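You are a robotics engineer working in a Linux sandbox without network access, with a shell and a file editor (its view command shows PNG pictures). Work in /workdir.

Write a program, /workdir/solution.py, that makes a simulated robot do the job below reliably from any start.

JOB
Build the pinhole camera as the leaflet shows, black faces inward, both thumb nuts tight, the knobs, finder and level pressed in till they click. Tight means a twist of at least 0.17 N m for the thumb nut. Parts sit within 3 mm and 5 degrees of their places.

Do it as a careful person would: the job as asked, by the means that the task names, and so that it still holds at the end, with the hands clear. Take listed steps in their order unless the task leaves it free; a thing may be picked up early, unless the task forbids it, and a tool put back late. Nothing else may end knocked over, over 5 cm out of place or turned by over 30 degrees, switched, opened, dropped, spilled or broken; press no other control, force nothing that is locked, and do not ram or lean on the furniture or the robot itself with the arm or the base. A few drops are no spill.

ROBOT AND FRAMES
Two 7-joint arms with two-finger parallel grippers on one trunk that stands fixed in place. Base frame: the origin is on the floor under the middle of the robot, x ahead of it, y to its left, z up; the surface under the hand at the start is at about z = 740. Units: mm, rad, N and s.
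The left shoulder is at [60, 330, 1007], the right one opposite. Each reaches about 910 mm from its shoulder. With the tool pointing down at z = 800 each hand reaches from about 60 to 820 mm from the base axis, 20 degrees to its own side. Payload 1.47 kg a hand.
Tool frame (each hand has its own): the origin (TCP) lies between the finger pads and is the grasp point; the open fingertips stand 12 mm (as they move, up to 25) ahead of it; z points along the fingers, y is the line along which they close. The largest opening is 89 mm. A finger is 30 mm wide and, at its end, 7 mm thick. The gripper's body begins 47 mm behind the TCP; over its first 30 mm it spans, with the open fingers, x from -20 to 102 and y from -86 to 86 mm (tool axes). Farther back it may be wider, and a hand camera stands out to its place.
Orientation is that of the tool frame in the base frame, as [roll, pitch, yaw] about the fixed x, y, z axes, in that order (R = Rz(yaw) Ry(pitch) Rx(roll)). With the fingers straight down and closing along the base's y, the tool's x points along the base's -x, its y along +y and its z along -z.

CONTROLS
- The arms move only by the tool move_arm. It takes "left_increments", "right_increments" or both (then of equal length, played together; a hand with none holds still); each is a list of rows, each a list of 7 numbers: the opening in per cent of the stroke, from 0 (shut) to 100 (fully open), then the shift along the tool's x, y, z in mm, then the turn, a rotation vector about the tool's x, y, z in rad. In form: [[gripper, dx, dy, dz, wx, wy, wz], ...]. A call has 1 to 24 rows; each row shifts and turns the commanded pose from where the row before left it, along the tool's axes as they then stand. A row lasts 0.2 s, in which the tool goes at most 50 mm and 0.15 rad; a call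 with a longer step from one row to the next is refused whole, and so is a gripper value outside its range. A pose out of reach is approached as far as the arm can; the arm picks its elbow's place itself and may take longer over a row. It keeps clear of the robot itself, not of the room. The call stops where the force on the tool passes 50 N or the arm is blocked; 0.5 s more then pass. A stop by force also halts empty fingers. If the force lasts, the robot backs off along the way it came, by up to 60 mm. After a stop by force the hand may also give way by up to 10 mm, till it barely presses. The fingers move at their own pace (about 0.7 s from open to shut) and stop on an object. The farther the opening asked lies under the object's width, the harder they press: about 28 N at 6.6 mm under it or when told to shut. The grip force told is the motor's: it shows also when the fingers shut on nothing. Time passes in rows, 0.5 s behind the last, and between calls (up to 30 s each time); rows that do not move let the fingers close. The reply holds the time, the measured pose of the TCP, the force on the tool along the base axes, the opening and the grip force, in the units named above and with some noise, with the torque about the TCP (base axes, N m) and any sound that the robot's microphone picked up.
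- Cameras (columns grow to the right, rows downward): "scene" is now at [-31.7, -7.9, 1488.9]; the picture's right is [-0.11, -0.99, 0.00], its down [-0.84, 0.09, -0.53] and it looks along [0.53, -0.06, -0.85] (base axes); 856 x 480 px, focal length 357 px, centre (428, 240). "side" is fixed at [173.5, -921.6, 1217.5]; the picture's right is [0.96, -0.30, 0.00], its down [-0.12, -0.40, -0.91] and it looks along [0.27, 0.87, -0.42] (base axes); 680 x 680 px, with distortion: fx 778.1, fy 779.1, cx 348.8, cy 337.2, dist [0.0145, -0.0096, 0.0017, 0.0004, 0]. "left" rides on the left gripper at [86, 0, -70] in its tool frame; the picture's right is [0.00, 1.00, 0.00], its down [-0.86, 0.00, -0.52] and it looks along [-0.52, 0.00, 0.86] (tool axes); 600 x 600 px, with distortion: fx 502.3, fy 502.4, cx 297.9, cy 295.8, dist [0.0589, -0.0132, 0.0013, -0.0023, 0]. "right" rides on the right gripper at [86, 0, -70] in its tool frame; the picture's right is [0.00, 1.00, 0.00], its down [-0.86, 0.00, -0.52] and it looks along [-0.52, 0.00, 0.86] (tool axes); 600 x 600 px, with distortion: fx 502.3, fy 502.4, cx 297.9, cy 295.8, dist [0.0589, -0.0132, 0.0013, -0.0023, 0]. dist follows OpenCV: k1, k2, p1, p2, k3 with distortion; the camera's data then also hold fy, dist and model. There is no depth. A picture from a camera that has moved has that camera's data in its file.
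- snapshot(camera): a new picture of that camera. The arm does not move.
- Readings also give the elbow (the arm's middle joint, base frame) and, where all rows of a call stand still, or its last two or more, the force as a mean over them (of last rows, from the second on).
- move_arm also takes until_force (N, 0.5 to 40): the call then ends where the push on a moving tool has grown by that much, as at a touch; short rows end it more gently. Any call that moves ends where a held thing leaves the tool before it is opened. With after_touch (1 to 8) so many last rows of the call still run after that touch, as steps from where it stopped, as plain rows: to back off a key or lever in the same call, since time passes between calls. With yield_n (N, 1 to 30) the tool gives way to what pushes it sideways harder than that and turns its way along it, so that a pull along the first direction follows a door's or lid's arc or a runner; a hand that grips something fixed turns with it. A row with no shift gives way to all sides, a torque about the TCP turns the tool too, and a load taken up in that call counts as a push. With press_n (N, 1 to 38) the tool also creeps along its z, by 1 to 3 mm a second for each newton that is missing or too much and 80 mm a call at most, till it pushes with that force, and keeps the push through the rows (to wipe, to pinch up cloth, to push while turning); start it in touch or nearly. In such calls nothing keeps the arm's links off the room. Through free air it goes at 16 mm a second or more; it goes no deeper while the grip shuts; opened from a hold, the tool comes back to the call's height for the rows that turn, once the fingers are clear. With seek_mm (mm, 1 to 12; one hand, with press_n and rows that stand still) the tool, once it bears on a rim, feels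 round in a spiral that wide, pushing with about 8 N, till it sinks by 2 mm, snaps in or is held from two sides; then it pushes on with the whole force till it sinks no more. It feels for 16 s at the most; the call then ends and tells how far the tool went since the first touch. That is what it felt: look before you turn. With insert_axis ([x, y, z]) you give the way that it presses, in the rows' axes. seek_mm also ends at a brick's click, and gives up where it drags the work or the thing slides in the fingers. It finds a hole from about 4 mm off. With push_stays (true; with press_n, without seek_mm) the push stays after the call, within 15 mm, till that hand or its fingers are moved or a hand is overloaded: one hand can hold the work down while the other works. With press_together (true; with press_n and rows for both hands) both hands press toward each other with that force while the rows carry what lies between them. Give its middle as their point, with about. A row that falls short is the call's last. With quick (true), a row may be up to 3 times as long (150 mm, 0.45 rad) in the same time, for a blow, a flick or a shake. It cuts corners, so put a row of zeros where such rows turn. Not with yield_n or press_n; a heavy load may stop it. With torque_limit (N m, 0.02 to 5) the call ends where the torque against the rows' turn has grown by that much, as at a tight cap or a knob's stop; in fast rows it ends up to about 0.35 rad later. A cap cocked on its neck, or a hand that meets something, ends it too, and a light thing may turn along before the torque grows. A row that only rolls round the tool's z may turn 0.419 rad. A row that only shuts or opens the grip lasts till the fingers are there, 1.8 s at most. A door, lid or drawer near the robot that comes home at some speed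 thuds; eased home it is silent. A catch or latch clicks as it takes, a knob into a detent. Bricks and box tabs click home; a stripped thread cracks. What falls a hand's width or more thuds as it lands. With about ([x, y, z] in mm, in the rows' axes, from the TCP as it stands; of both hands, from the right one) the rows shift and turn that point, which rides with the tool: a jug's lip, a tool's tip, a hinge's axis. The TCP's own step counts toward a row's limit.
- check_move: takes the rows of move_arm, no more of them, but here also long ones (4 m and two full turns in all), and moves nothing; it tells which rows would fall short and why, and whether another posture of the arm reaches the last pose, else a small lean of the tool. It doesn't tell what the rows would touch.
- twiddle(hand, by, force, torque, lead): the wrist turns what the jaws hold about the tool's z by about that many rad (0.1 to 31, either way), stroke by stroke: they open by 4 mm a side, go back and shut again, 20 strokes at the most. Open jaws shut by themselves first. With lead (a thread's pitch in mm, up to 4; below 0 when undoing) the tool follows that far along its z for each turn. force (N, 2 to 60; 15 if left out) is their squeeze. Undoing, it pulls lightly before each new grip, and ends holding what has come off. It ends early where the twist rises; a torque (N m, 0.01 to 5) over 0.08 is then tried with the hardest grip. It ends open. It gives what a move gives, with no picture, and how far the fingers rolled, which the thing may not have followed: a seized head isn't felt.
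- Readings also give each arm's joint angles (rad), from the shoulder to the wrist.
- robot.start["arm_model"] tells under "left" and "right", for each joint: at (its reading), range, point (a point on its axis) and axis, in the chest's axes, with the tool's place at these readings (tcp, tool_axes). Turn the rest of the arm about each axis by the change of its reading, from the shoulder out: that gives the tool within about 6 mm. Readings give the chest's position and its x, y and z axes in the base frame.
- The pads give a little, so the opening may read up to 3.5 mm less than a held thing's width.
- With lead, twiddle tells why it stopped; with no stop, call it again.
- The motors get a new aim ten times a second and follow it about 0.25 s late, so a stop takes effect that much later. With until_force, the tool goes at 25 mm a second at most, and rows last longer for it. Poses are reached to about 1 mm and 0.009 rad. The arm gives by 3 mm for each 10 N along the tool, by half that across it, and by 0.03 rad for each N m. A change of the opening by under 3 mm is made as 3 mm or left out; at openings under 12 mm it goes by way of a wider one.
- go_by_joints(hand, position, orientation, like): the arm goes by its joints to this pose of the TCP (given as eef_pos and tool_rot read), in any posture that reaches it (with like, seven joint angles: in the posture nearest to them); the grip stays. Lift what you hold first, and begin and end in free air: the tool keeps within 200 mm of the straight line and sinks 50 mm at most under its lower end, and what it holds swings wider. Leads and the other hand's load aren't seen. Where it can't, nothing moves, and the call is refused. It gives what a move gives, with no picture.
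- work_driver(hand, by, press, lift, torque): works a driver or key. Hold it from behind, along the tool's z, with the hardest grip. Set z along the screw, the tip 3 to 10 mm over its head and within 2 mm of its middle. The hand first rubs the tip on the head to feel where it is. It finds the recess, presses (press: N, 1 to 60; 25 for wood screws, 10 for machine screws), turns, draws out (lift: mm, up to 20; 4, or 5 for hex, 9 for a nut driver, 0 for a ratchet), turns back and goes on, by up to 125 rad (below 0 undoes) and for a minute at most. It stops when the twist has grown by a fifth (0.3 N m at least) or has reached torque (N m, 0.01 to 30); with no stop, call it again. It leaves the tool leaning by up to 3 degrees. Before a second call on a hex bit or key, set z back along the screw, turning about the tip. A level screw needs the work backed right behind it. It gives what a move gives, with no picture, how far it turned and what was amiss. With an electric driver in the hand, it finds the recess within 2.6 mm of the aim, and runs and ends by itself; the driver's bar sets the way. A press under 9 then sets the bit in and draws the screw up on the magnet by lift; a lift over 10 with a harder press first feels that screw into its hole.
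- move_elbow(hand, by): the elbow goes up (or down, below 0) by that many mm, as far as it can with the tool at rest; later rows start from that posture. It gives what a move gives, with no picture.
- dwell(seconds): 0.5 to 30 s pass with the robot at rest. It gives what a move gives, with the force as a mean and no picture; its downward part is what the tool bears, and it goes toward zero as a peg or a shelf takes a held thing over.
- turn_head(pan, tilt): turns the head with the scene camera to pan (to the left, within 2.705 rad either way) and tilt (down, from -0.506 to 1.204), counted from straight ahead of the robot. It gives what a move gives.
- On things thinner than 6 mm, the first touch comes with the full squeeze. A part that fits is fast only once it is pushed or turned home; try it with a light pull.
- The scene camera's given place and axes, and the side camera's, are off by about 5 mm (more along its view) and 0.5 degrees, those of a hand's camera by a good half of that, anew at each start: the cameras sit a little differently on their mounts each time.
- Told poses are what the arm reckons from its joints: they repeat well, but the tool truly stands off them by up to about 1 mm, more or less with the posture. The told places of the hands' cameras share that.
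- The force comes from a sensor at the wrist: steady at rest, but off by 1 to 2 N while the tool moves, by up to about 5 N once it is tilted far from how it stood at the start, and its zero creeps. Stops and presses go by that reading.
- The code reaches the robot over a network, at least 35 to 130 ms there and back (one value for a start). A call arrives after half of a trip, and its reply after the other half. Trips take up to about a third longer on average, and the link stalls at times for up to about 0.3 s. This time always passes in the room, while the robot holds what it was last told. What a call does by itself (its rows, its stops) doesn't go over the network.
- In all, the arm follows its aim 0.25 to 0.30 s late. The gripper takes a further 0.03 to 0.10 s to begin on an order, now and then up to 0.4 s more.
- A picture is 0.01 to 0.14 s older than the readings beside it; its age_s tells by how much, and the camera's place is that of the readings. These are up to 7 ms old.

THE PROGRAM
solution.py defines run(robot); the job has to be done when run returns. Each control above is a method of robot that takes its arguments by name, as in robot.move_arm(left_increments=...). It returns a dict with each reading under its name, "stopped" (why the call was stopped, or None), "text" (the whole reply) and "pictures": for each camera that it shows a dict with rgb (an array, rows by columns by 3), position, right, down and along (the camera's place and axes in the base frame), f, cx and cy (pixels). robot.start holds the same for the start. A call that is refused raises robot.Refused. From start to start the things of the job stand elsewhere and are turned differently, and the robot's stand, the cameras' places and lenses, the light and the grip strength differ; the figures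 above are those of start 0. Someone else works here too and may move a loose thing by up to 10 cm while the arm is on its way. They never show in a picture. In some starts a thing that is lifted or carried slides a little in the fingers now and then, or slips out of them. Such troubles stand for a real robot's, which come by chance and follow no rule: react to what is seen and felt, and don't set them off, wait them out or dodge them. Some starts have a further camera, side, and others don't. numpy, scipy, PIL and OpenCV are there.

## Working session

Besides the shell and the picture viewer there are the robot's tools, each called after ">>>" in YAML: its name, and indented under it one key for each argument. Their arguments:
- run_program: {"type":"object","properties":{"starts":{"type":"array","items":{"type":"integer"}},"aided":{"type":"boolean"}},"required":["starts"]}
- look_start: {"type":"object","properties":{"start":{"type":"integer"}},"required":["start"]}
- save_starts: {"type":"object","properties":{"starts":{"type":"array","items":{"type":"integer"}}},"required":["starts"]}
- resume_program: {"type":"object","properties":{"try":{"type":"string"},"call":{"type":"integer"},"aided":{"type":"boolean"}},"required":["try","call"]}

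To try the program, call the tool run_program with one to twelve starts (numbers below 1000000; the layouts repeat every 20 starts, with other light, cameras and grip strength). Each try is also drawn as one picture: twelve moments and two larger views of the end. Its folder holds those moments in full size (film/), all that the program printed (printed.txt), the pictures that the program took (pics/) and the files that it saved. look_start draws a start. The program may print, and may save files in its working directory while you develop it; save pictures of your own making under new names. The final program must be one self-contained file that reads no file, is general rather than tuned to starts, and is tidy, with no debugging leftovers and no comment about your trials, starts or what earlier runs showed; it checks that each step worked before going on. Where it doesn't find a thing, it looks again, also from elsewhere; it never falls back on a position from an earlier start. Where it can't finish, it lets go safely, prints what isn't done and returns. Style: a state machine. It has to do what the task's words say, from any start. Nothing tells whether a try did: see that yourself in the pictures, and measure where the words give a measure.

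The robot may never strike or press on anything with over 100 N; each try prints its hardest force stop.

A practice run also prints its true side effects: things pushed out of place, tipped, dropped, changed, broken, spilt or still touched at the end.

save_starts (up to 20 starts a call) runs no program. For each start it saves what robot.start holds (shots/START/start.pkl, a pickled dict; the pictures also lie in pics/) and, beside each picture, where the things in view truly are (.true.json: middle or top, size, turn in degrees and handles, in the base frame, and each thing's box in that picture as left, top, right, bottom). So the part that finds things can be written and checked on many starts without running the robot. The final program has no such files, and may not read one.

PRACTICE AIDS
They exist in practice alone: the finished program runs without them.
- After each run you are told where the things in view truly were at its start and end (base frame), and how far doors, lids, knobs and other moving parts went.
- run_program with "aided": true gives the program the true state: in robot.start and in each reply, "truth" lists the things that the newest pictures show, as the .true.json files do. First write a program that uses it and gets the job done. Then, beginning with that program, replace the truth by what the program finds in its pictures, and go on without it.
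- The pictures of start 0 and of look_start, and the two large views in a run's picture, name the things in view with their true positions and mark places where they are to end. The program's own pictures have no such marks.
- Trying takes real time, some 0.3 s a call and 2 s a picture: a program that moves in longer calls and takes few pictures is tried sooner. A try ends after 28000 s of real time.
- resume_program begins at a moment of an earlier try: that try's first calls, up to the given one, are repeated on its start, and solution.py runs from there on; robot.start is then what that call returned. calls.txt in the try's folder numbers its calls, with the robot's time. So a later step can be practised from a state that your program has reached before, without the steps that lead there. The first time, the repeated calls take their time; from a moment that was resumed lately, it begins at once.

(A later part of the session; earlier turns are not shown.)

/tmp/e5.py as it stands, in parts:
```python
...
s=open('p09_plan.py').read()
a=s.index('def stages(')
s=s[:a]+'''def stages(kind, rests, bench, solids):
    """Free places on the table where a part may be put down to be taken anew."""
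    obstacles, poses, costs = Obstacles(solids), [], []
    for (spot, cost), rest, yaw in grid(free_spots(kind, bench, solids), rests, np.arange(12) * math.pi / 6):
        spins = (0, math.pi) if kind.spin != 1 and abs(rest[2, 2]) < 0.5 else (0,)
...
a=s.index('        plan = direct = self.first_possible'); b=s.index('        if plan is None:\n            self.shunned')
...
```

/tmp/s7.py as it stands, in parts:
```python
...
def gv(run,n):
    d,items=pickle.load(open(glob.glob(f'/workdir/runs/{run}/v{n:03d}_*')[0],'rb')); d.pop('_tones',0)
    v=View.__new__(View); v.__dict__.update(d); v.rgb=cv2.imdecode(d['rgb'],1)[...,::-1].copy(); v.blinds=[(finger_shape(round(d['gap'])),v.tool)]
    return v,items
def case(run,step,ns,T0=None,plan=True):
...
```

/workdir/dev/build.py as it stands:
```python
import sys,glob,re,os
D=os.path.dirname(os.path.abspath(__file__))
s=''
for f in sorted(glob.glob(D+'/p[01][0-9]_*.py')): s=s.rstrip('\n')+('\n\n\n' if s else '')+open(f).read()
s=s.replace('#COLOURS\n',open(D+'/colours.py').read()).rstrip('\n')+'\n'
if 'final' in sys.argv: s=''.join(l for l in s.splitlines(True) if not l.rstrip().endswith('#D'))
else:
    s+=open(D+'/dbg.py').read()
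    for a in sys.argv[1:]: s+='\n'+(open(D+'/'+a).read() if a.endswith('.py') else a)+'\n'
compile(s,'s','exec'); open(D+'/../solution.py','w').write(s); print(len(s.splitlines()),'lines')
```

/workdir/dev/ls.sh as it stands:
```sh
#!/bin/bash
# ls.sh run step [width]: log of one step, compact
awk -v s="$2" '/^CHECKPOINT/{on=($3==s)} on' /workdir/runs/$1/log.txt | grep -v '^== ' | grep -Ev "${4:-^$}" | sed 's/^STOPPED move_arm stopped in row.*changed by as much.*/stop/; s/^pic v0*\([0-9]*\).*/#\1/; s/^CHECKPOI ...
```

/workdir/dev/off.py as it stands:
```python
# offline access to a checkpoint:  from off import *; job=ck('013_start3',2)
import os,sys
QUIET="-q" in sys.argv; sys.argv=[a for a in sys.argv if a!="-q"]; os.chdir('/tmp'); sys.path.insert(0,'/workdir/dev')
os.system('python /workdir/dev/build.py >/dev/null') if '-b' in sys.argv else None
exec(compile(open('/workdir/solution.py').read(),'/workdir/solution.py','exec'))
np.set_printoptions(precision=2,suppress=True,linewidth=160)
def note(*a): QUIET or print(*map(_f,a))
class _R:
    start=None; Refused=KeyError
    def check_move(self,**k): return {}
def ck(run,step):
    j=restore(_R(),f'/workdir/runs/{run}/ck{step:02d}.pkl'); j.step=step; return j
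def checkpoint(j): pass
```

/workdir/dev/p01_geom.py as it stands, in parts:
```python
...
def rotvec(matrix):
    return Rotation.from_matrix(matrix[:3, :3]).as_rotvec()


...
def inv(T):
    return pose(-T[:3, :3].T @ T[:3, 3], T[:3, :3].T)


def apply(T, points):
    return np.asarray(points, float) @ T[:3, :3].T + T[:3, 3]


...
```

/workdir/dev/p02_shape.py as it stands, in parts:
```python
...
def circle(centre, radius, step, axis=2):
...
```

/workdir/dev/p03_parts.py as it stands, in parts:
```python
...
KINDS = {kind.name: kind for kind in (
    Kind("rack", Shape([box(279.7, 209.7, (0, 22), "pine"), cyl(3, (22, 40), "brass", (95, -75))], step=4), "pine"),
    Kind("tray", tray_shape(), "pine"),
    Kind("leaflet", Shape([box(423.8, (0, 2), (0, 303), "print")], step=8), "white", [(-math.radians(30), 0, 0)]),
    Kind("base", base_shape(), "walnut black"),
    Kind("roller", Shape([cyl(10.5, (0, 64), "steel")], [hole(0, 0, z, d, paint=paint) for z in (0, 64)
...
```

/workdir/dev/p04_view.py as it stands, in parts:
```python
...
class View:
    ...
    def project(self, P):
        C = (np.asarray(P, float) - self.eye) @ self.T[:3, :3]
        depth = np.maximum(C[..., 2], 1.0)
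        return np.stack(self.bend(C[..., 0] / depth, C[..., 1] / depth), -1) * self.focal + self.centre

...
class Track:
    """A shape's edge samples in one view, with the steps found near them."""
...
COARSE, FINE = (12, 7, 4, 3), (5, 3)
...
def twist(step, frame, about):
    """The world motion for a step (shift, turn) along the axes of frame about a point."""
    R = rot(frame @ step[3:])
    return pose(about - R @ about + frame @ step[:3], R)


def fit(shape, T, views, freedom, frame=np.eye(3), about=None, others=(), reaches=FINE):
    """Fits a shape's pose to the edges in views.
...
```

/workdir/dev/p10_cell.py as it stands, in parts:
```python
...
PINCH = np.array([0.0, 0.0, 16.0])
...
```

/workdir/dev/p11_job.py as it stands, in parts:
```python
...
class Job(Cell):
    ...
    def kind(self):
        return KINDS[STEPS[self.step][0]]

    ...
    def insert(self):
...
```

View /workdir/v/b.png

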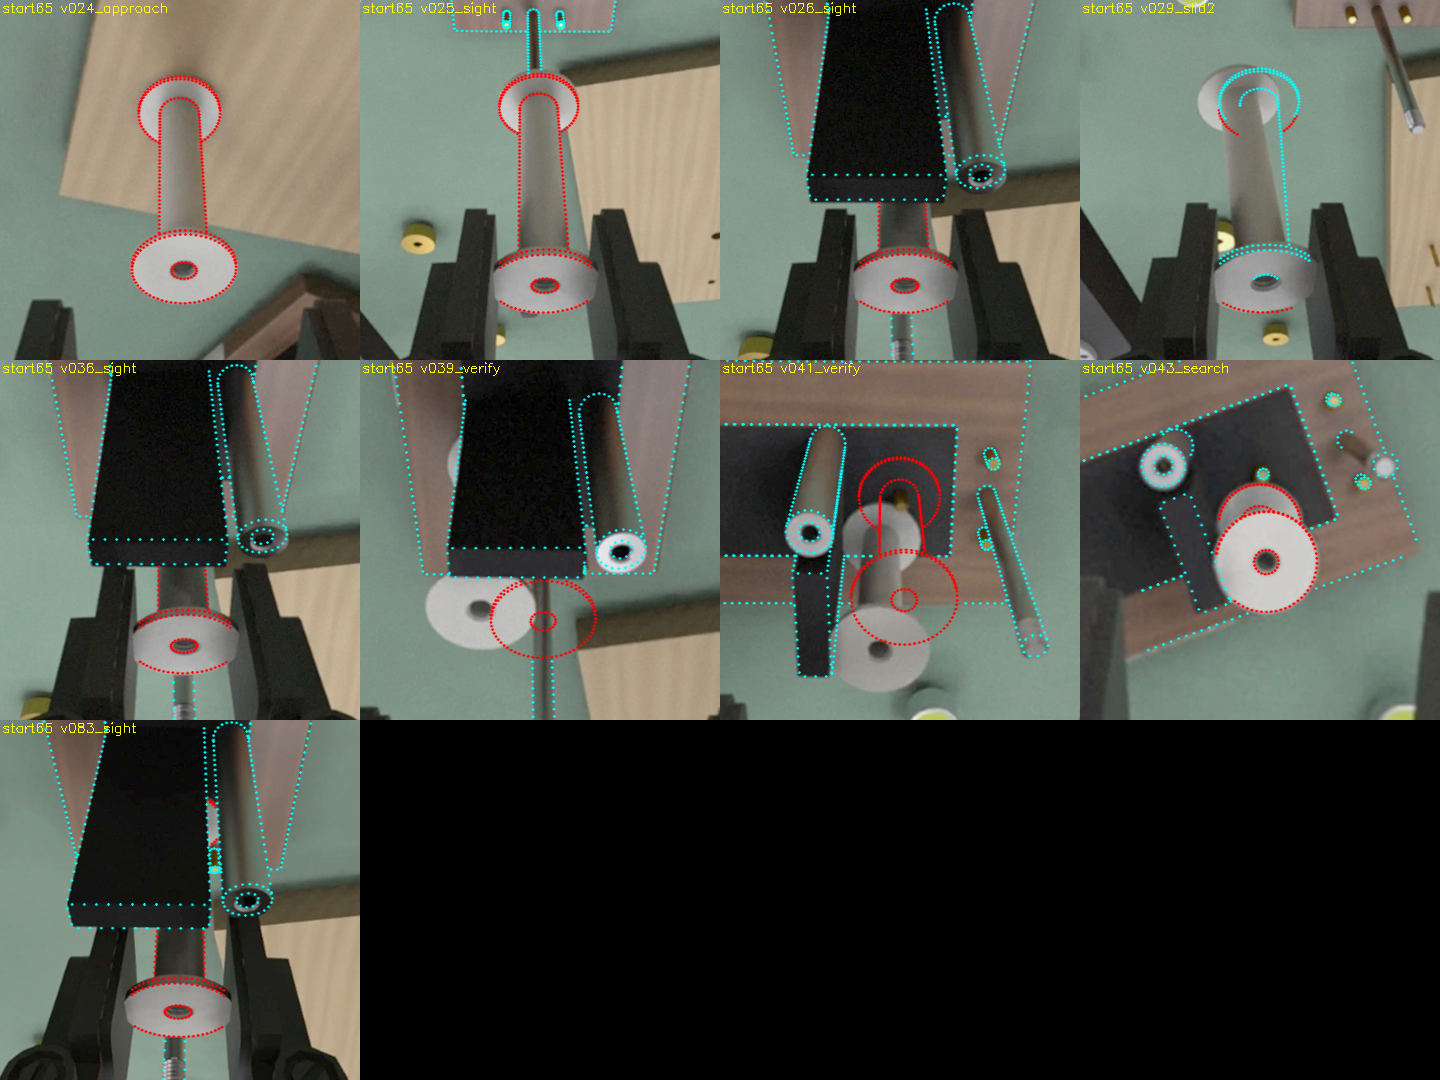

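View /workdir/v/a.png

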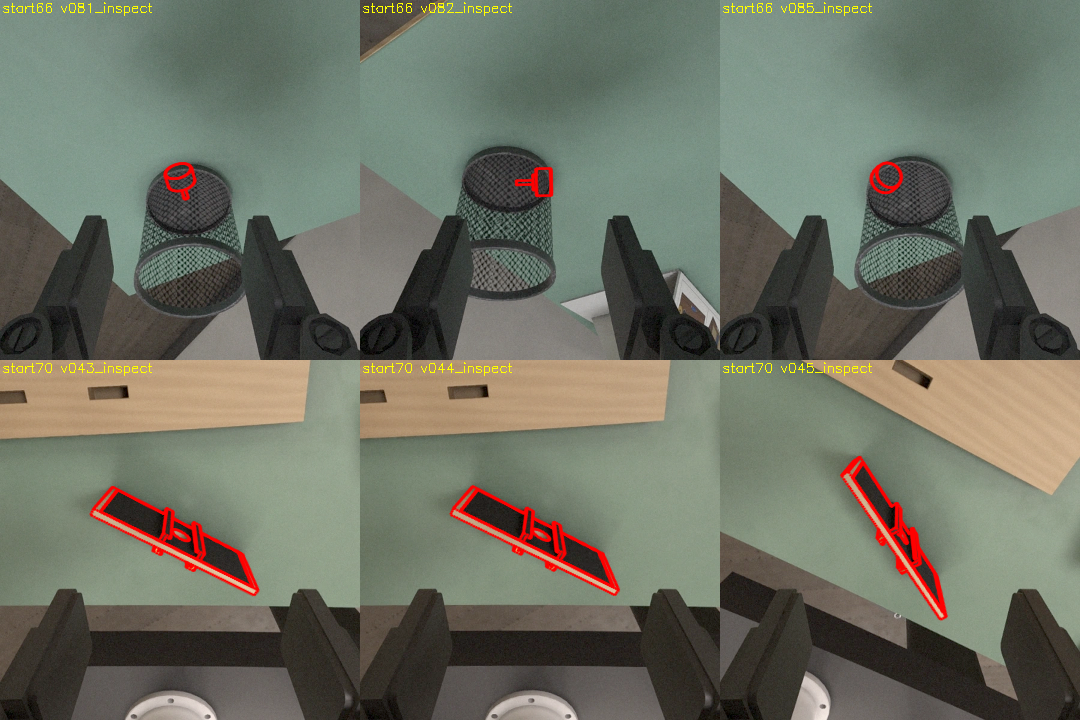

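```bash
cd /workdir/dev; export OMP_NUM_THREADS=1; cat > /tmp/z7.py <<'E'
import sys; sys.path.insert(0,'/workdir/dev'); sys.path.insert(0,'/tmp')
from off import *
from s7 import gv,case
j=ck('036_start66',15); b=j.bench
print([(t.kind.name,t.middle) for t in b.things]); print([(s.hi[0],T[:3,3]) for s,T in b.clutter]); print(b.table)
j=case('036_start70',8,(43,)); b=j.bench
print([(t.kind.name,t.middle) for t in b.things]); print([(s.hi[0],T[:3,3]) for s,T in b.clutter])
E
python /tmp/z7.py; grep -n "seek\|calibrate" /workdir/runs/036_start66/log.txt | head -30 | cut -c1-100;  grep -n "seek\|calibrate" /workdir/runs/036_start70/log.txt | head -30 | cut -c1-100
```

```text
[('base', array([ 271.53, -113.94,  793.9 ])), ('leaflet', array([752.46,  24.42, 871.69])), ('prop', array([795.94,  28.25, 820.  ])), ('tray', array([ 453.5 , -284.96,  758.  ])), ('rack', array([371.25, 245.31, 760.  ])), ('shutter', array([468.74, 168.37, 792.  ])), ('finder', array([ 493.12, -430.2 ,  756.05])), ('level', array([ 584.48, -179.58,  749.05])), ('knob', array([ 771.06, -452.84,  749.31]))]
[(np.float64(39.294166564941406), array([766., 438., 740.])), (np.float64(46.133697509765625), array([ 815.62, -459.62,  740.  ]))]
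[[ 898.85  612.26]
 [ 228.98  608.07]
 [ 198.5   590.12]
 [ 203.73 -597.01]
 [ 743.78 -599.99]
 [ 896.94 -585.77]
 [ 904.44  299.52]]
===== 036_start70 8
found [348.79 319.66 774.95] [-0.  0.  1.] 1.7019510542871923 0.7999867564430937
TROUBLE no way to take the front panel
t 8.203644514083862
[('base', array([460.78,  33.59, 790.25])), ('leaflet', array([785.79,  49.47, 871.7 ])), ('prop', array([829.01,  45.32, 820.  ])), ('tray', array([ 559.85, -247.24,  758.  ])), ('top plate', array([ 627.05, -243.58,  771.98])), ('rack', array([541.54, 364.23, 760.  ])), ('window panel', array([618.39, 419.01, 778.85])), ('pinhole plate', array([552.31, 269.71, 778.35])), ('shutter', array([627.17, 274.27, 792.  ])), ('finder', array([ 395.53, -387.46,  749.  ])), ('level', array([ 435.07, -155.67,  749.08])), ('thumb nut', array([ 294.19, -123.78,  747.  ])), ('thumb nut', array([ 554.46, -198.42,  765.  ])), ('knob', array([315.5,  48.5, 752.2])), ('knob', array([337.61, -90.8 , 749.3 ])), ('front panel', array([348.79, 319.66, 774.95]))]
[(np.float64(37.576988220214844), array([320., 306., 740.])), (np.float64(39.53580093383789), array([ 841.71, -407.35,  740.  ])), (np.float64(60.0), array([820.45, 467.83, 740.  ]))]
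2:seek leaflet [673.2 15.5 741.2] -1.48 1.51 0.89 0.61
3:seek tray [454.1 -286.8 780.9] 1.00 1.49 0.73 0.75
4:seek rack [370.7 246.1 790.1] 1.00 1.54 0.91 0.63
5:seek base [273.6 -122.5 790.2] 1.00 1.66 0.85 0.80
7:calibrate left 4 (0.72 0.69)
8:calibrate right 4 (0.78 0.75)
9:seek leaflet [676.4 17.4 740.8] -1.48 1.40 0.85 0.56
10:seek tray [453.5 -285.2 781.1] 1.00 1.39 0.73 0.66
11:seek rack [371.2 245.4 790.0] 1.00 1.69 0.92 0.77
12:seek front panel [356.1 513.9 749.0] 0.00 1.49 0.82 0.68
13:seek end block [398.9 -71.1 775.1] 1.00 1.58 0.82 0.76
14:seek end block [586.0 35.9 775.0] 1.00 1.51 0.82 0.69
15:seek film roll [273.1 -249.7 772.5] 1.00 1.38 0.70 0.68
16:seek finder [493.1 -430.2 756.1] -1.00 0.78 0.47 0.49
17:seek level [584.5 -179.6 749.1] 1.00 1.02 0.60 0.57
18:seek thumb nut [299.5 -338.9 747.0] 1.00 1.37 0.72 0.65
19:seek thumb nut [584.2 -248.4 747.0] 1.00 1.26 0.63 0.63
20:seek knob [546.5 -42.2 752.2] -0.00 1.55 0.86 0.69
21:seek knob [771.1 -452.8 749.3] 0.50 1.25 0.83 0.43
2:seek leaflet [711.3 57.1 741.0] -1.67 0.98 0.68 0.30
3:seek tray [562.3 -245.6 781.1] 1.00 1.45 0.69 0.76
4:seek rack [540.0 362.7 790.0] 1.00 1.38 0.89 0.49
5:seek base [458.5 29.7 790.3] 1.00 1.13 0.67 0.47
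7:calibrate left 4 (0.70 0.78)
8:calibrate right 4 (0.79 0.73)
9:seek leaflet [709.5 56.6 741.0] -1.66 0.95 0.65 0.30
10:seek tray [559.9 -247.3 781.0] 1.00 1.50 0.72 0.78
11:seek rack [541.6 364.4 790.0] 1.00 1.63 0.92 0.72
12:seek end block [636.4 37.9 775.0] 1.00 1.66 0.85 0.81
13:seek end block [637.3 157.2 775.1] 1.00 1.62 0.85 0.78
14:seek film roll [355.4 213.2 772.5] 1.00 1.53 0.73 0.80
15:seek finder [395.5 -387.5 749.0] 0.00 1.54 0.92 0.62
16:seek level [435.1 -155.7 749.1] 1.00 1.13 0.64 0.60
17:seek thumb nut [294.2 -123.8 747.0] 1.00 1.62 0.76 0.85
18:seek thumb nut [554.5 -198.4 765.0] 1.00 1.24 0.52 0.72
19:seek knob [315.5 48.5 752.2] -0.00 1.51 0.85 0.66
20:seek knob [337.6 -90.8 749.3] 0.50 1.35 0.75 0.60
29:seek front panel [349.3 319.6 774.9] 1.00 1.66 0.80 0.86
```

```bash
cd /workdir/runs; for k in knob level finder "thumb nut"; do echo "== $k"; grep -h "^inspect $k" 036_*/log.txt 026_*/log.txt | sed "s/^inspect $k //" | awk '{nf=($1=="NOT")?"N":""; printf "%s%s/%s/%s ", nf,$(NF-2),$(NF-1),$NF}' | fold -w 220; echo; done
```

```text
== knob
0.90/0.70/-0.80 0.84/0.57/-0.71 0.86/0.63/-0.73 0.94/0.76/-0.79 0.94/0.51/-0.61 0.93/0.58/-0.63 0.93/0.52/-0.59 0.93/0.59/-0.76 0.93/0.53/-0.77 0.91/0.49/-0.80 0.92/0.51/-0.70 0.91/0.54/-0.64 0.90/0.59/-0.78 0.91/0.55/-0
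.80 0.86/0.67/-0.89 0.89/0.63/-0.85 0.79/0.52/-0.48 0.88/0.56/-0.77 0.86/0.57/-0.52 0.84/0.53/-0.51 0.89/0.53/-0.40 0.85/0.51/-0.53 0.88/0.51/-0.11 0.86/0.53/-0.56 0.86/0.53/-0.30 0.86/0.51/-0.56 0.92/0.54/-0.68 0.86/0.5
0/-0.48 0.93/0.54/-0.17 0.83/0.48/-0.56 0.75/0.54/-0.46 0.78/0.50/-0.53 0.84/0.49/-0.37 0.81/0.55/-0.55 0.96/0.73/-0.71 0.88/0.62/-0.71 0.87/0.57/-0.76 0.87/0.75/-0.68 0.87/0.68/-0.65 0.88/0.59/-0.76 0.85/0.64/-0.64 0.88
/0.64/-0.81 0.83/0.68/-0.65 0.85/0.58/-0.71 0.94/0.53/-0.83 0.94/0.54/-0.71 0.91/0.66/-0.78 0.85/0.54/-0.77 0.90/0.51/-0.67 0.90/0.55/-0.76 0.94/0.73/-0.67 0.91/0.74/-0.70 0.86/0.61/-0.73 0.84/0.64/-0.66 0.93/0.56/-0.44 
0.94/0.53/-0.47 0.97/0.77/-0.28 0.93/0.74/-0.70 0.94/0.69/-0.60 0.84/0.64/-0.83 0.84/0.67/-0.86 0.84/0.58/-0.74 0.86/0.63/-0.72 0.94/0.52/-0.79 0.94/0.52/-0.70 0.89/0.59/-0.45 0.90/0.51/-0.70 0.94/0.55/-0.17 0.92/0.46/-0
.28 0.89/0.70/-0.76 0.83/0.59/-0.77 0.80/0.57/-0.80 0.89/0.61/-0.63 0.92/0.58/-0.72 0.96/0.69/-0.94 0.93/0.48/-0.65 0.93/0.61/-0.76 0.84/0.73/-0.61 0.92/0.56/-0.37 0.87/0.46/-0.33 0.92/0.69/-0.67 0.85/0.65/-0.92 0.80/0.4
9/-0.87 0.90/0.69/-0.77 0.89/0.78/-1.16 0.85/0.75/-0.83 0.84/0.60/-0.27 0.79/0.58/-0.50 0.85/0.69/-0.80 0.76/0.67/-0.81 0.77/0.67/-0.85 0.78/0.69/-0.86 0.95/0.62/-0.76 0.96/0.66/-0.75 0.88/0.62/-0.71 0.88/0.60/-0.68 0.85
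/0.66/-0.79 0.85/0.63/-0.85 N-1.00/0.00/-1.00 N-1.00/0.00/-1.00 0.89/0.65/-0.82 0.86/0.68/-0.87 0.90/0.73/-0.71 0.96/0.82/-0.62 0.94/0.68/-0.90 0.92/0.63/-0.84 0.90/0.56/-0.63 0.87/0.50/-0.72 0.94/0.52/-0.77 0.86/0.59/-0
.64 0.91/0.74/-0.77 0.91/0.52/-0.34 0.87/0.57/-0.64 0.90/0.56/-0.74 0.90/0.61/-0.78 0.84/0.56/-0.78 0.84/0.52/-0.75 0.86/0.69/-0.81 0.94/0.67/-0.67 0.92/0.58/-0.77 0.85/0.60/-0.76 0.85/0.58/-0.85 0.88/0.78/-0.68 0.81/0.7
2/-0.64 0.86/0.53/-0.77 0.88/0.58/-0.83 0.88/0.56/-0.78 0.89/0.58/-0.85 0.89/0.74/-1.00 0.89/0.53/-0.80 0.88/0.57/-0.89 0.86/0.57/-0.85 0.89/0.59/-0.88 0.81/0.54/-0.81 0.85/0.61/-0.81 0.88/0.57/-0.84 0.85/0.66/-0.83 0.84
/0.59/-0.87 0.85/0.68/-0.84 0.86/0.58/-0.80 0.88/0.63/-0.89 0.84/0.57/-0.76 0.86/0.66/-0.79 0.83/0.58/-0.86 0.85/0.68/-0.79 
== level
0.85/0.71/-0.93 0.68/0.66/-0.88 0.60/0.50/-0.61 0.90/0.74/-0.59 0.86/0.75/-0.56 0.93/0.68/-0.95 0.81/0.54/-0.69 0.90/0.73/-0.69 0.83/0.75/-0.73 0.93/0.71/-1.00 0.66/0.72/-0.98 0.70/0.66/-0.87 0.77/0.77/-0.32 N0.20/0.55/0
.01 N0.13/0.36/-0.14 N0.95/0.21/-0.04 N0.72/0.26/-0.44 0.65/0.69/-0.47 0.60/0.56/-0.44 0.68/0.64/-0.79 0.62/0.61/-0.23 0.62/0.68/-0.33 0.68/0.73/-0.22 0.63/0.68/-0.36 0.63/0.66/-0.38 0.75/0.79/-0.50 0.60/0.65/-0.24 0.63/
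0.59/-0.22 
== finder
0.80/0.68/-0.56 0.84/0.67/-0.57 0.95/0.73/-1.00 0.94/0.76/-0.99 0.88/0.53/-0.99 0.85/0.43/-0.61 0.94/0.67/-0.69 0.91/0.68/-0.82 0.97/0.63/-0.97 0.91/0.62/-0.79 0.86/0.79/-0.84 0.95/0.73/-0.59 N-0.55/0.23/-0.68 N-0.76/0.0
5/-0.71 0.96/0.68/-0.83 0.94/0.75/-0.72 0.94/0.63/-0.95 0.92/0.65/-0.63 0.93/0.69/-0.94 0.94/0.74/-1.02 0.93/0.74/-1.06 0.81/0.76/-1.05 0.95/0.63/-0.86 0.93/0.61/-0.58 0.93/0.63/-1.00 0.95/0.63/-0.94 0.89/0.54/-0.91 0.90
/0.60/-0.80 0.95/0.64/-0.72 0.92/0.53/-0.55 0.92/0.67/-0.94 0.93/0.56/-0.73 0.97/0.72/-1.03 0.96/0.71/-0.92 0.95/0.73/-0.93 0.95/0.76/-0.94 0.94/0.74/-0.82 0.95/0.74/-0.87 0.96/0.76/-0.92 0.95/0.76/-0.89 0.95/0.73/-0.91 
0.94/0.75/-0.84 0.96/0.73/-0.56 0.97/0.74/-0.52 0.97/0.73/-0.64 0.97/0.72/-0.57 0.97/0.73/-0.68 0.97/0.75/-0.59 0.97/0.75/-0.58 0.97/0.76/-0.64 0.97/0.75/-0.63 0.95/0.77/-0.86 0.79/0.69/-1.05 0.96/0.76/-0.93 
== thumb nut
0.79/0.87/-1.18 0.69/0.70/-1.14 0.73/0.70/-1.17 0.80/0.80/-1.06 0.77/0.80/-1.11 0.79/0.85/-1.05 0.82/0.79/-1.06 0.82/0.79/-1.02 0.81/0.81/-1.06 N-1.00/0.06/-1.00 N-1.00/0.03/-0.99 0.81/0.84/-1.03 0.76/0.79/-1.06 0.79/0.8
4/-1.06 0.80/0.84/-1.06 0.77/0.79/-0.93 0.83/0.78/-1.07 0.77/0.81/-1.12 0.81/0.78/-0.98 0.88/0.83/-1.04 0.83/0.79/-1.00 0.49/0.82/-0.90 0.67/0.81/-0.91 0.68/0.79/-1.08 0.77/0.78/-1.06 0.74/0.78/-1.07 0.73/0.76/-1.04 0.76
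/0.72/-1.04 -0.54/0.89/-0.81 N-0.62/0.66/-0.83 0.72/0.77/-1.12 0.74/0.78/-1.23 0.59/0.76/-1.12 0.63/0.60/-0.82 0.77/0.81/-1.03 0.18/0.81/-0.83 0.49/0.69/-0.92 0.75/0.80/-1.08 0.62/0.78/-0.99 N0.33/0.47/0.43 N0.44/0.41/0.
44 0.76/0.81/-1.11 0.81/0.84/-1.00 0.56/0.81/-0.81 0.66/0.69/-0.80 0.78/0.83/-1.03 0.78/0.78/-1.01 0.71/0.81/-0.95 0.80/0.83/-0.95 N-0.95/0.61/-0.84 N-0.88/0.19/-0.95 0.00/0.76/-0.64 N0.00/0.65/-0.31 0.65/0.58/-0.91 0.63
/0.53/-0.80 0.75/0.66/-1.11 0.66/0.59/-1.01 0.80/0.84/-1.02 0.77/0.80/-1.11 0.73/0.80/-0.93 0.42/0.70/-0.87 0.51/0.66/-0.82 0.39/0.70/-0.83 0.49/0.66/-0.84 0.40/0.68/-0.94 0.48/0.65/-0.84 0.41/0.68/-0.87 0.49/0.64/-0.86 
0.38/0.69/-0.91 0.47/0.66/-0.80 0.38/0.69/-0.90 0.48/0.65/-0.80 0.39/0.67/-0.87 0.47/0.65/-0.87 0.38/0.68/-0.84 0.45/0.66/-0.80 0.78/0.84/-1.07 0.78/0.79/-1.06 0.78/0.86/-1.02 0.77/0.81/-1.08 
```

```bash
cd /workdir/runs/036_start66; ls pics | head -8; python - <<'E'
from PIL import Image
import glob
fs=sorted(glob.glob('pics/*.png'))
fs=[f for f in fs if 'scene' not in f and 'side' not in f and not f.split('/')[1].startswith('000')][:4]
im=Image.new('RGB',(1200,1200))
for k,f in enumerate(fs): im.paste(Image.open(f),(600*(k%2),600*(k//2)))
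im.save('/workdir/v/a.png'); print(fs)
E
```

```text
000_left.json
000_left.png
000_right.json
000_right.png
000_scene.json
000_scene.png
000_side.json
000_side.png
['pics/005_left.png', 'pics/010_right.png', 'pics/013_left.png', 'pics/019_right.png']
```

View /workdir/v/a.png

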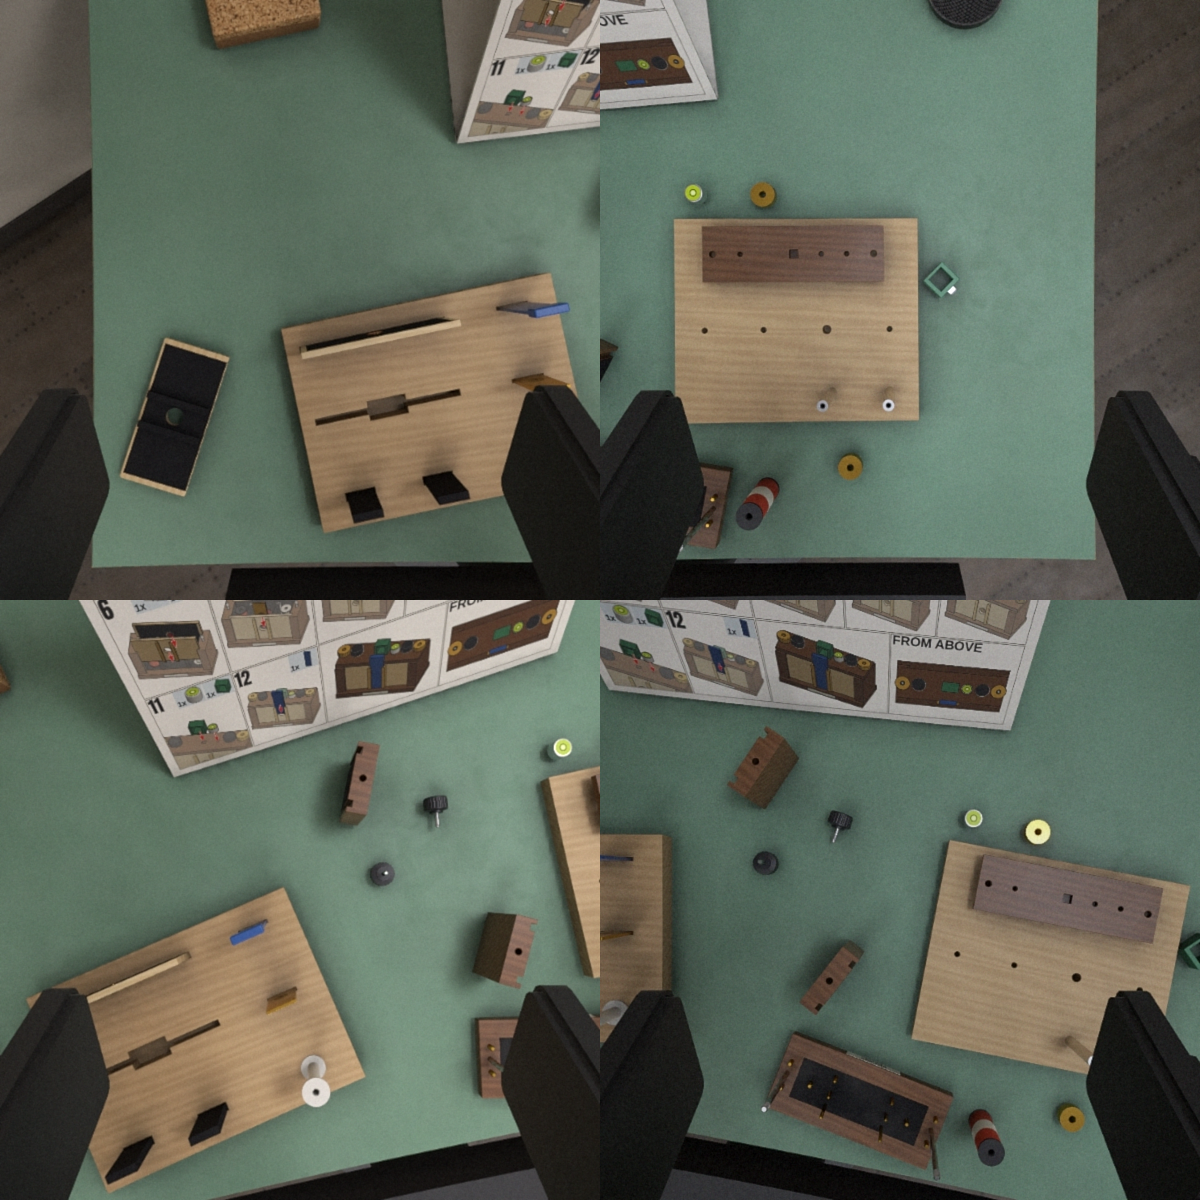

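```bash
cd /workdir/dev; cat pv.py; export OMP_NUM_THREADS=1; cat > /tmp/z8.py <<'E'
import sys; sys.path.insert(0,'/workdir/dev'); sys.path.insert(0,'/tmp')
from off import *
from s7 import gv
tiles=[]
for run,n in (('036_start65',25),('036_start65',34),('036_start65',49),('036_start65',82)):
    v,items=gv(run,n); sh=KINDS['spool'].shape; T=items[0][1]
    t=Track(v,sh,T,[],2); c=v.project(apply(T,(0,0,12))).astype(int); k=5; h=45
    im=cv2.resize(v.rgb[c[1]-h:c[1]+h,c[0]-h:c[0]+h],None,fx=k,fy=k,interpolation=cv2.INTER_CUBIC)
    for p in t.pixels: cv2.circle(im,tuple(((p-c+h+.5)*k).astype(int).tolist()),1,(255,0,0),-1)
    tiles.append(im)
cv2.imwrite('/workdir/v/a.png',np.vstack([np.hstack(tiles[:2]),np.hstack(tiles[2:])])[...,::-1])
E
python /tmp/z8.py; grep -A3 "^gap 2[345].* 25 " /workdir/runs/036_start65/log.txt | head -0; for r in 64 66 67 68 69 70 71 72 73 74 75; do ./ls.sh 036_start$r 5 90 '^base|^host|^CHECK|^pic|^verify|^approach|STOPPED' | cut -c1-420; done
```

```text
# usage: pv.py rundir n1 n2 ... [-s scale] [-raw]: overlay montage of saved views -> ../v/a.png
from lib0 import *
import sys,glob
def getv(run,n):
    p=glob.glob(f'{D}/../runs/{run}/v{int(n):03d}_*.pkl')[0]
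    d,items=pickle.load(open(p,'rb')); v=View.__new__(View); v.__dict__.update(d); v.rgb=cv2.imdecode(d['rgb'],1)[...,::-1].copy()
    if d['gap']: v.blinds=[(finger_shape(round(d['gap'])),v.tool)]
    return v,[(Shape(*a),T) for a,T in items],os.path.basename(p)[:-4]
if __name__=='__main__':
    a=sys.argv[1:]; raw='-raw' in a; full='-full' in a; a=[x for x in a if x[0]!='-']; ims=[]; run=None
    for x in a:
        if 'start' in x: run=x; continue
        v,items,name=getv(run,x); sh,T=items[0]; c=apply(T,sh.middle); u=np.clip(v.project(c),60,540); r=int(max(60,min(300,1.35*sh.radius*502/norm(c-v.eye))))
        if full: u=np.array([300,300]); r=300
        x0,y0=[int(np.clip(q-r,0,600-2*r)) for q in u]; S=480 if len(a)<=7 else 360
        im=overlay(v,[] if raw else items,(x0,y0,x0+2*r,y0+2*r),S/(2*r)); cv2.putText(im,run[-7:]+' '+name,(2,12),0,.45,(255,255,0)); ims.append(im)
    mont(ims,min(len(ims),3 if len(ims)<=6 else 4),'../v/a.png')
plan spool  left 4.05 tip [3.1 0.0 53.4] tilts 15.00 15.00 gap 41 early 1.50|gap 24.00 25 [-0.4 -0.5 -0.2]|load [0.2 -0.1 -0.1] [0.2 0.0] 0.72 29.40|loose [0.1 -0.2 0.0] [0.2 -0.0] 0.72 29.33|lead -0.11 needs 7.99|load [0.1 0.1 -0.1] [0.1 -0.0] 0.76 27.22|aligned [-0.2 0.5] [0.3 0.2 0.1]|lowered 1.21 [-0.3 0.7] [-0.2 -0.3 0.1]|
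plan spool  right 4.04 tip [3.1 0.0 53.4] tilts 15.00 15.00 gap 41 early 1.50|gap 23.90 25 [0.4 0.2 0.1]|load [-0.0 0.2 -0.1] [-0.1 -0.1] 0.64 31.61|loose [-1.3 0.2 0.4] [-0.0 0.0] 0.73 43.56|lead 11.51 needs 9.61|load [0.1 0.0 -0.1] [-0.0 0.0] 0.53 12.78|aligned [0.0 0.1] [0.0 -0.1 0.2]|lowered 1.16 [0.6 -0.0] [1.0 -0.4 -0.1]|
plan spool  left 4.50 tip [3.1 0.0 53.4] tilts 15.00 15.00 gap 41 early 1.50|gap 23.70 25 [-0.5 0.2 0.1]|load [-0.0 0.4 -0.1] [-0.3 -0.0] 0.72 28.16|loose [-0.1 0.4 -0.0] [-0.2 -0.1] 0.73 29.22|lead 1.29 needs 7.74|load [0.0 -0.1 -0.1] [-0.1 0.0] 0.76 27.84|aligned [0.3 0.5] [-0.1 0.2 -0.3]|lowered 1.16 [0.5 0.2] [-0.2 0.3 -0.2]|
plan spool  left 4.06 tip [3.1 0.0 53.4] tilts 15.00 15.00 gap 41 early 1.50|gap 24.80 25 [-0.3 -0.5 0.2]|load [0.1 0.3 0.0] [-0.1 -0.1] 0.75 30.36|loose [0.1 0.4 0.0] [-0.1 -0.2] 0.76 31.25|lead 0.82 needs 8.14|load [0.1 0.0 -0.0] [0.0 -0.1] 0.74 27.21|aligned [0.4 -0.3] [-0.1 -0.0 0.0]|lowered 1.39 [0.4 -0.3] [0.0 -0.2 0.0]|
plan spool  right 4.04 tip [3.1 0.0 53.4] tilts 15.00 15.00 gap 41 early 1.50|gap 24.00 25 [0.2 0.2 0.0]|load [-0.3 0.4 -0.1] [-0.2 -0.0] 0.66 20.36|loose [-0.5 0.4 -0.1] [-0.2 -0.3] 0.73 28.61|lead 8.21 needs 6.34|load [0.0 -0.1 -0.2] [-0.2 0.3] 0.73 24.98|aligned [-0.5 0.2] [0.1 -0.1 -0.0]|lowered 0.77 [-0.9 0.1] [0.3 0.0 -0.1]|
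plan spool  left 4.09 tip [3.1 0.0 53.4] tilts 15.00 15.00 gap 41 early 1.50|gap 24.10 25 [-0.5 -0.2 -0.1]|load [-0.3 -0.1 -0.1] [0.4 0.1] 0.72 43.55|loose [-0.7 -0.1 0.1] [0.4 -0.1] 0.74 46.47|lead 2.77 needs 11.22|load [-0.1 0.1 -0.0] [-0.1 -0.1] 0.58 15.92|load [0.0 0.1 -0.0] [-0.1 -0.0] 0.59 17.28|aligned [-0.0 0.2] [0.3 -0.1 0.0]|lowered 0.58 [-0.3 0.3] [-0.5 -0.3 -0.1]|
plan spool  left 4.35 tip [3.1 0.0 53.4] tilts 15.00 15.00 gap 41 early 1.50|gap 24.00 25 [0.8 0.7 -0.3]|load [-0.1 -0.1 -0.2] [0.3 0.2] 0.71 39.02|loose [-0.4 -0.1 0.1] [0.3 0.0] 0.74 42.29|lead 3.12 needs 10.23|load [-0.0 0.0 -0.1] [-0.0 -0.0] 0.68 20.87|aligned [-0.2 0.2] [0.2 -0.1 0.2]|lowered 1.53 [-0.2 0.2] [0.0 0.3 0.4]|
plan spool  left 4.04 tip [3.1 0.0 53.4] tilts 15.00 15.00 gap 41 early 1.50|gap 23.90 25 [-1.2 1.0 0.7]|load [-0.7 0.1 -0.1] [-0.2 0.0] 0.70 38.70|loose [-1.3 0.1 0.3] [-0.2 -0.1] 0.73 43.33|lead 4.29 needs 10.52|load [-0.1 -0.0 -0.0] [-0.1 -0.0] 0.69 22.21|aligned [-0.4 0.4] [0.1 -0.1 0.1]|lowered 0.69 [-0.6 0.6] [-0.6 0.9 0.8]|
plan spool  left 4.07 tip [3.1 0.0 53.4] tilts 15.00 15.00 gap 41 early 1.50|gap 23.50 25 [0.1 0.5 0.3]|load [0.1 0.1 -0.1] [-0.2 -0.0] 0.75 45.84|loose [0.0 0.2 -0.0] [-0.2 -0.1] 0.75 45.90|lead 0.04 needs 11.25|load [-0.0 -0.0 -0.0] [-0.1 -0.0] 0.66 20.80|aligned [-0.3 -0.5] [0.3 -0.1 0.1]|lowered 1.32 [-0.6 -0.1] [0.2 0.4 0.4]|
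plan spool  left 4.10 tip [3.1 0.0 53.4] tilts 15.00 15.00 gap 41 early 1.50|gap 25.00 25 [0.0 0.0 0.0]|load [-0.3 -0.0 -0.1] [-0.2 0.0] 0.68 23.27|loose [-0.4 0.0 -0.1] [-0.2 -0.3] 0.73 28.92|lead 5.71 needs 6.83|load [0.1 -0.1 -0.1] [-0.2 -0.0] 0.72 22.69|aligned [-0.3 0.5] [-0.1 -0.0 0.0]|lowered 1.22 [-0.0 -0.2] [-0.1 0.1 -0.1]|
plan spool  left 4.04 tip [3.1 0.0 53.4] tilts 15.00 15.00 gap 41 early 1.50|gap 23.60 25 [0.2 -0.6 0.6]|load [-0.3 0.2 -0.1] [-0.2 0.1] 0.69 39.80|loose [-0.8 0.2 0.2] [-0.2 -0.0] 0.71 41.54|lead 1.49 needs 10.49|load [-0.0 0.1 -0.0] [-0.1 -0.0] 0.63 17.72|aligned [0.4 0.2] [0.0 -0.2 0.1]|lowered 2.09 [-0.1 0.1] [-0.3 -0.2 0.2]|
```

View /workdir/v/a.png

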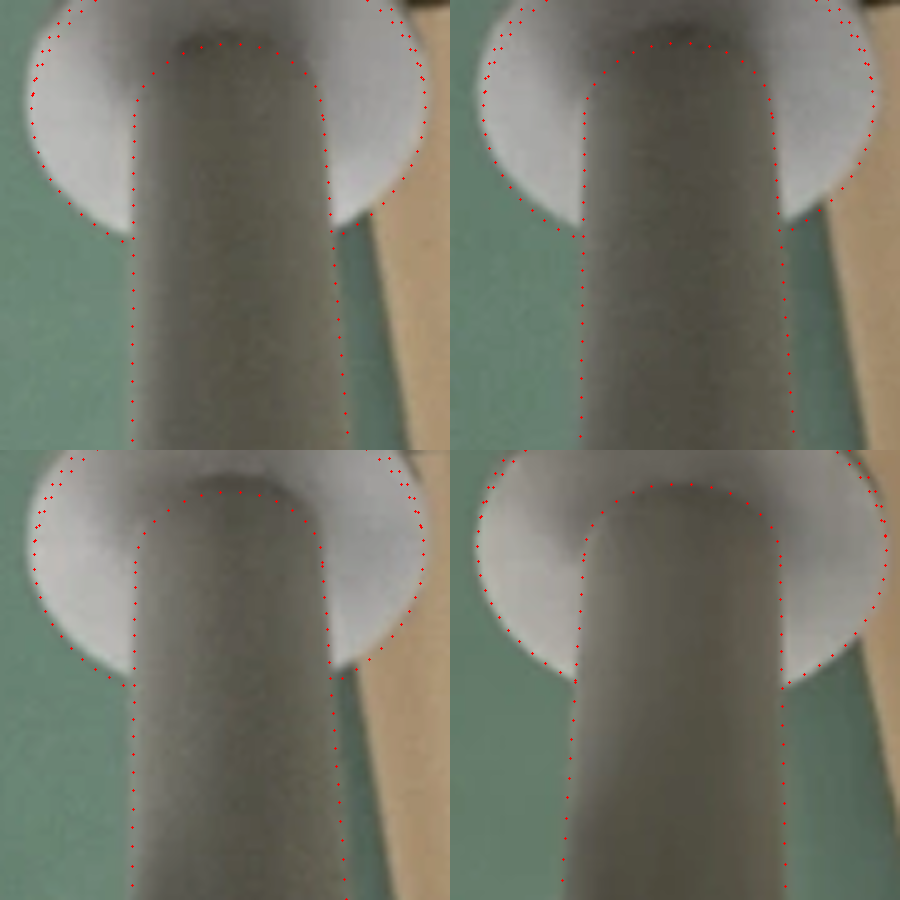

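```bash
cd /workdir/dev; export OMP_NUM_THREADS=1; cat > /tmp/z8.py <<'E'
import sys; sys.path.insert(0,'/workdir/dev'); sys.path.insert(0,'/tmp')
from off import *
from s7 import gv
j=ck('036_start65',5)
for a in j.arms: print(a.hand,a.mount[:3,3],rotvec(a.mount)*57.3)
for run,n in (('036_start65',25),('036_start65',34),('036_start65',49),('036_start65',82)):
    v,items=gv(run,n); sh=KINDS['spool'].shape; T=items[0][1]; axes=v.tool[:3,:3]; about=apply(v.tool,PINCH)
    print(n,'share',fit(sh,T,[v],(1e-3,)*3+(1e-5,)*3)[1:])
    for pitch in (0,-.02,.02,-.035,.035,.05,-.05):
      for fr in ((0.6,0.3,0.6,0.002,0.03,0.002),(2,1,2,0.02,0.05,0.002)):
        S=twist(np.array([0,0,0,0,pitch,0]),axes,about)@T
        U,s,e=fit(sh,S,[v],fr,axes,about,[items[1]],COARSE[1:])
        D=inv(v.tool)@U@inv(inv(v.tool)@T)
        print('   ',pitch,apply(D,PINCH)-PINCH,rotvec(D)[:2]*57.3,'foot',(U-T)[:3,3]@axes,'%.2f %.1f'%(s,e),end='')
      print()
E
python /tmp/z8.py; grep calibrate /workdir/runs/036_start65/log.txt; sed -n '/^class Track/,/^def fit/p' p04_view.py
```

```text
left [ 84.36  -4.42 -72.16] [-24.41 -24.39  87.61]
right [ 85.62   2.   -72.47] [-24.04 -24.02  87.21]
25 share (0.465419678328901, 17.680442174951715)
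calibrate left 4 (0.77 0.72)
calibrate right 4 (0.78 0.73)
class Track:
    """A shape's edge samples in one view, with the steps found near them."""

    def __init__(self, view, shape, T, others, reach):
        self.view = view
        self.P, D = view.outline(shape, T, others)
        if len(self.P):
            self.pixels, self.normals = view.normals(apply(T, self.P), D @ T[:3, :3].T)
            self.offsets, self.strengths = view.steps(self.pixels, self.normals, reach)

    def lengths(self):
        """How much of the picture's edges each sample stands for."""
        crowd = cKDTree(self.pixels).query(self.pixels, 12, distance_upper_bound=10)[0]
        return 1 / np.exp(-crowd ** 2 / 25).sum(1)

    def match(self, T, width):
        """World points, misses in pixels, weights, and how a miss grows with a point's shift."""
        view, W = self.view, apply(T, self.P)
        moved = ((view.project(W) - self.pixels) * self.normals).sum(1)
        misses = moved[:, None] - self.offsets
        clear = np.clip((self.strengths - EDGE_NOISE) / (2 * EDGE_NOISE), 0, 1)
        clear = clear * np.sqrt(self.strengths / (self.strengths.max(1, keepdims=True) + 1e-6))
        weights = clear / (1 + (misses / width) ** 2) ** 2
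        pick = (np.arange(len(W)), weights.argmax(1))
        C = (W - view.eye) @ view.T[:3, :3]
        g = self.normals * view.focal / C[:, 2:]
        g = np.column_stack([g, -(g * C[:, :2]).sum(1) / C[:, 2]]) @ view.T[:3, :3].T
        return W, misses[pick], weights[pick], g


EDGE_NOISE = 2.2
COARSE, FINE = (12, 7, 4, 3), (5, 3)


def snapped(shape, T, view, span, others=(), axes=((1, 0, 0), (0, 1, 0)), count=33):
    """How well a pose's edges lie on the picture's at the best shift along two axes, and that pose."""
    P, D = view.outline(shape, T, others)
    if len(P) < 10:
        return 0.0, T
    few = slice(None, None, 1 + len(P) // 150)
    W = apply(T, P[few])
    normals = view.normals(W, D[few] @ T[:3, :3].T)[1]
    directions = np.rint(np.arctan2(normals[:, 1], normals[:, 0]) * 8 / math.pi).astype(int) % 8
    steps = np.linspace(-span, span, count)
    shifts = np.array(list(itertools.product(steps, steps))) @ np.asarray(axes, float)
    u, v = np.clip(np.rint(view.project(W + shifts[:, None])), 0, view.size - 1).astype(int).T
    scores = view.ridges[directions[:, None], v, u].mean(0) - 10 * (shifts ** 2).sum(1) / span ** 2
    return scores.max(), pose(shifts[scores.argmax()]) @ T


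def snap(*arguments):
    return snapped(*arguments)[1]


def twist(step, frame, about):
    """The world motion for a step (shift, turn) along the axes of frame about a point."""
    R = rot(frame @ step[3:])
    return pose(about - R @ about + frame @ step[:3], R)


def fit(shape, T, views, freedom, frame=np.eye(3), about=None, others=(), reaches=FINE):Traceback (most recent call last):
  File "/tmp/z8.py", line 12, in <module>
    U,s,e=fit(sh,S,[v],fr,axes,about,[items[1]],COARSE[1:])
          ~~~^^^^^^^^^^^^^^^^^^^^^^^^^^^^^^^^^^^^^^^^^^^^^^
  File "/workdir/solution.py", line 712, in fit
    tracks = [t for t in (Track(v, shape, T, others, reach) for v in views) if len(t.P)]
                         ^^^^^^^^^^^^^^^^^^^^^^^^^^^^^^^^^^^^^^^^^^^^^^^^^^
  File "/workdir/solution.py", line 712, in <genexpr>
    tracks = [t for t in (Track(v, shape, T, others, reach) for v in views) if len(t.P)]
                          ~~~~~^^^^^^^^^^^^^^^^^^^^^^^^^^^^
  File "/workdir/solution.py", line 646, in __init__
    self.P, D = view.outline(shape, T, others)
                ~~~~~~~~~~~~^^^^^^^^^^^^^^^^^^
  File "/workdir/solution.py", line 613, in outline
    seen[seen] = self.sees(W[seen], others, 0.4)
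                 ~~~~~~~~~^^^^^^^^^^^^^^^^^^^^^^
  File "/workdir/solution.py", line 605, in sees
    seen &= shape.cast(eye, rays @ T[:3, :3], margin - 0.03)[0] > reach
            ^^^^^^^^^^
AttributeError: 'tuple' object has no attribute 'cast'
```

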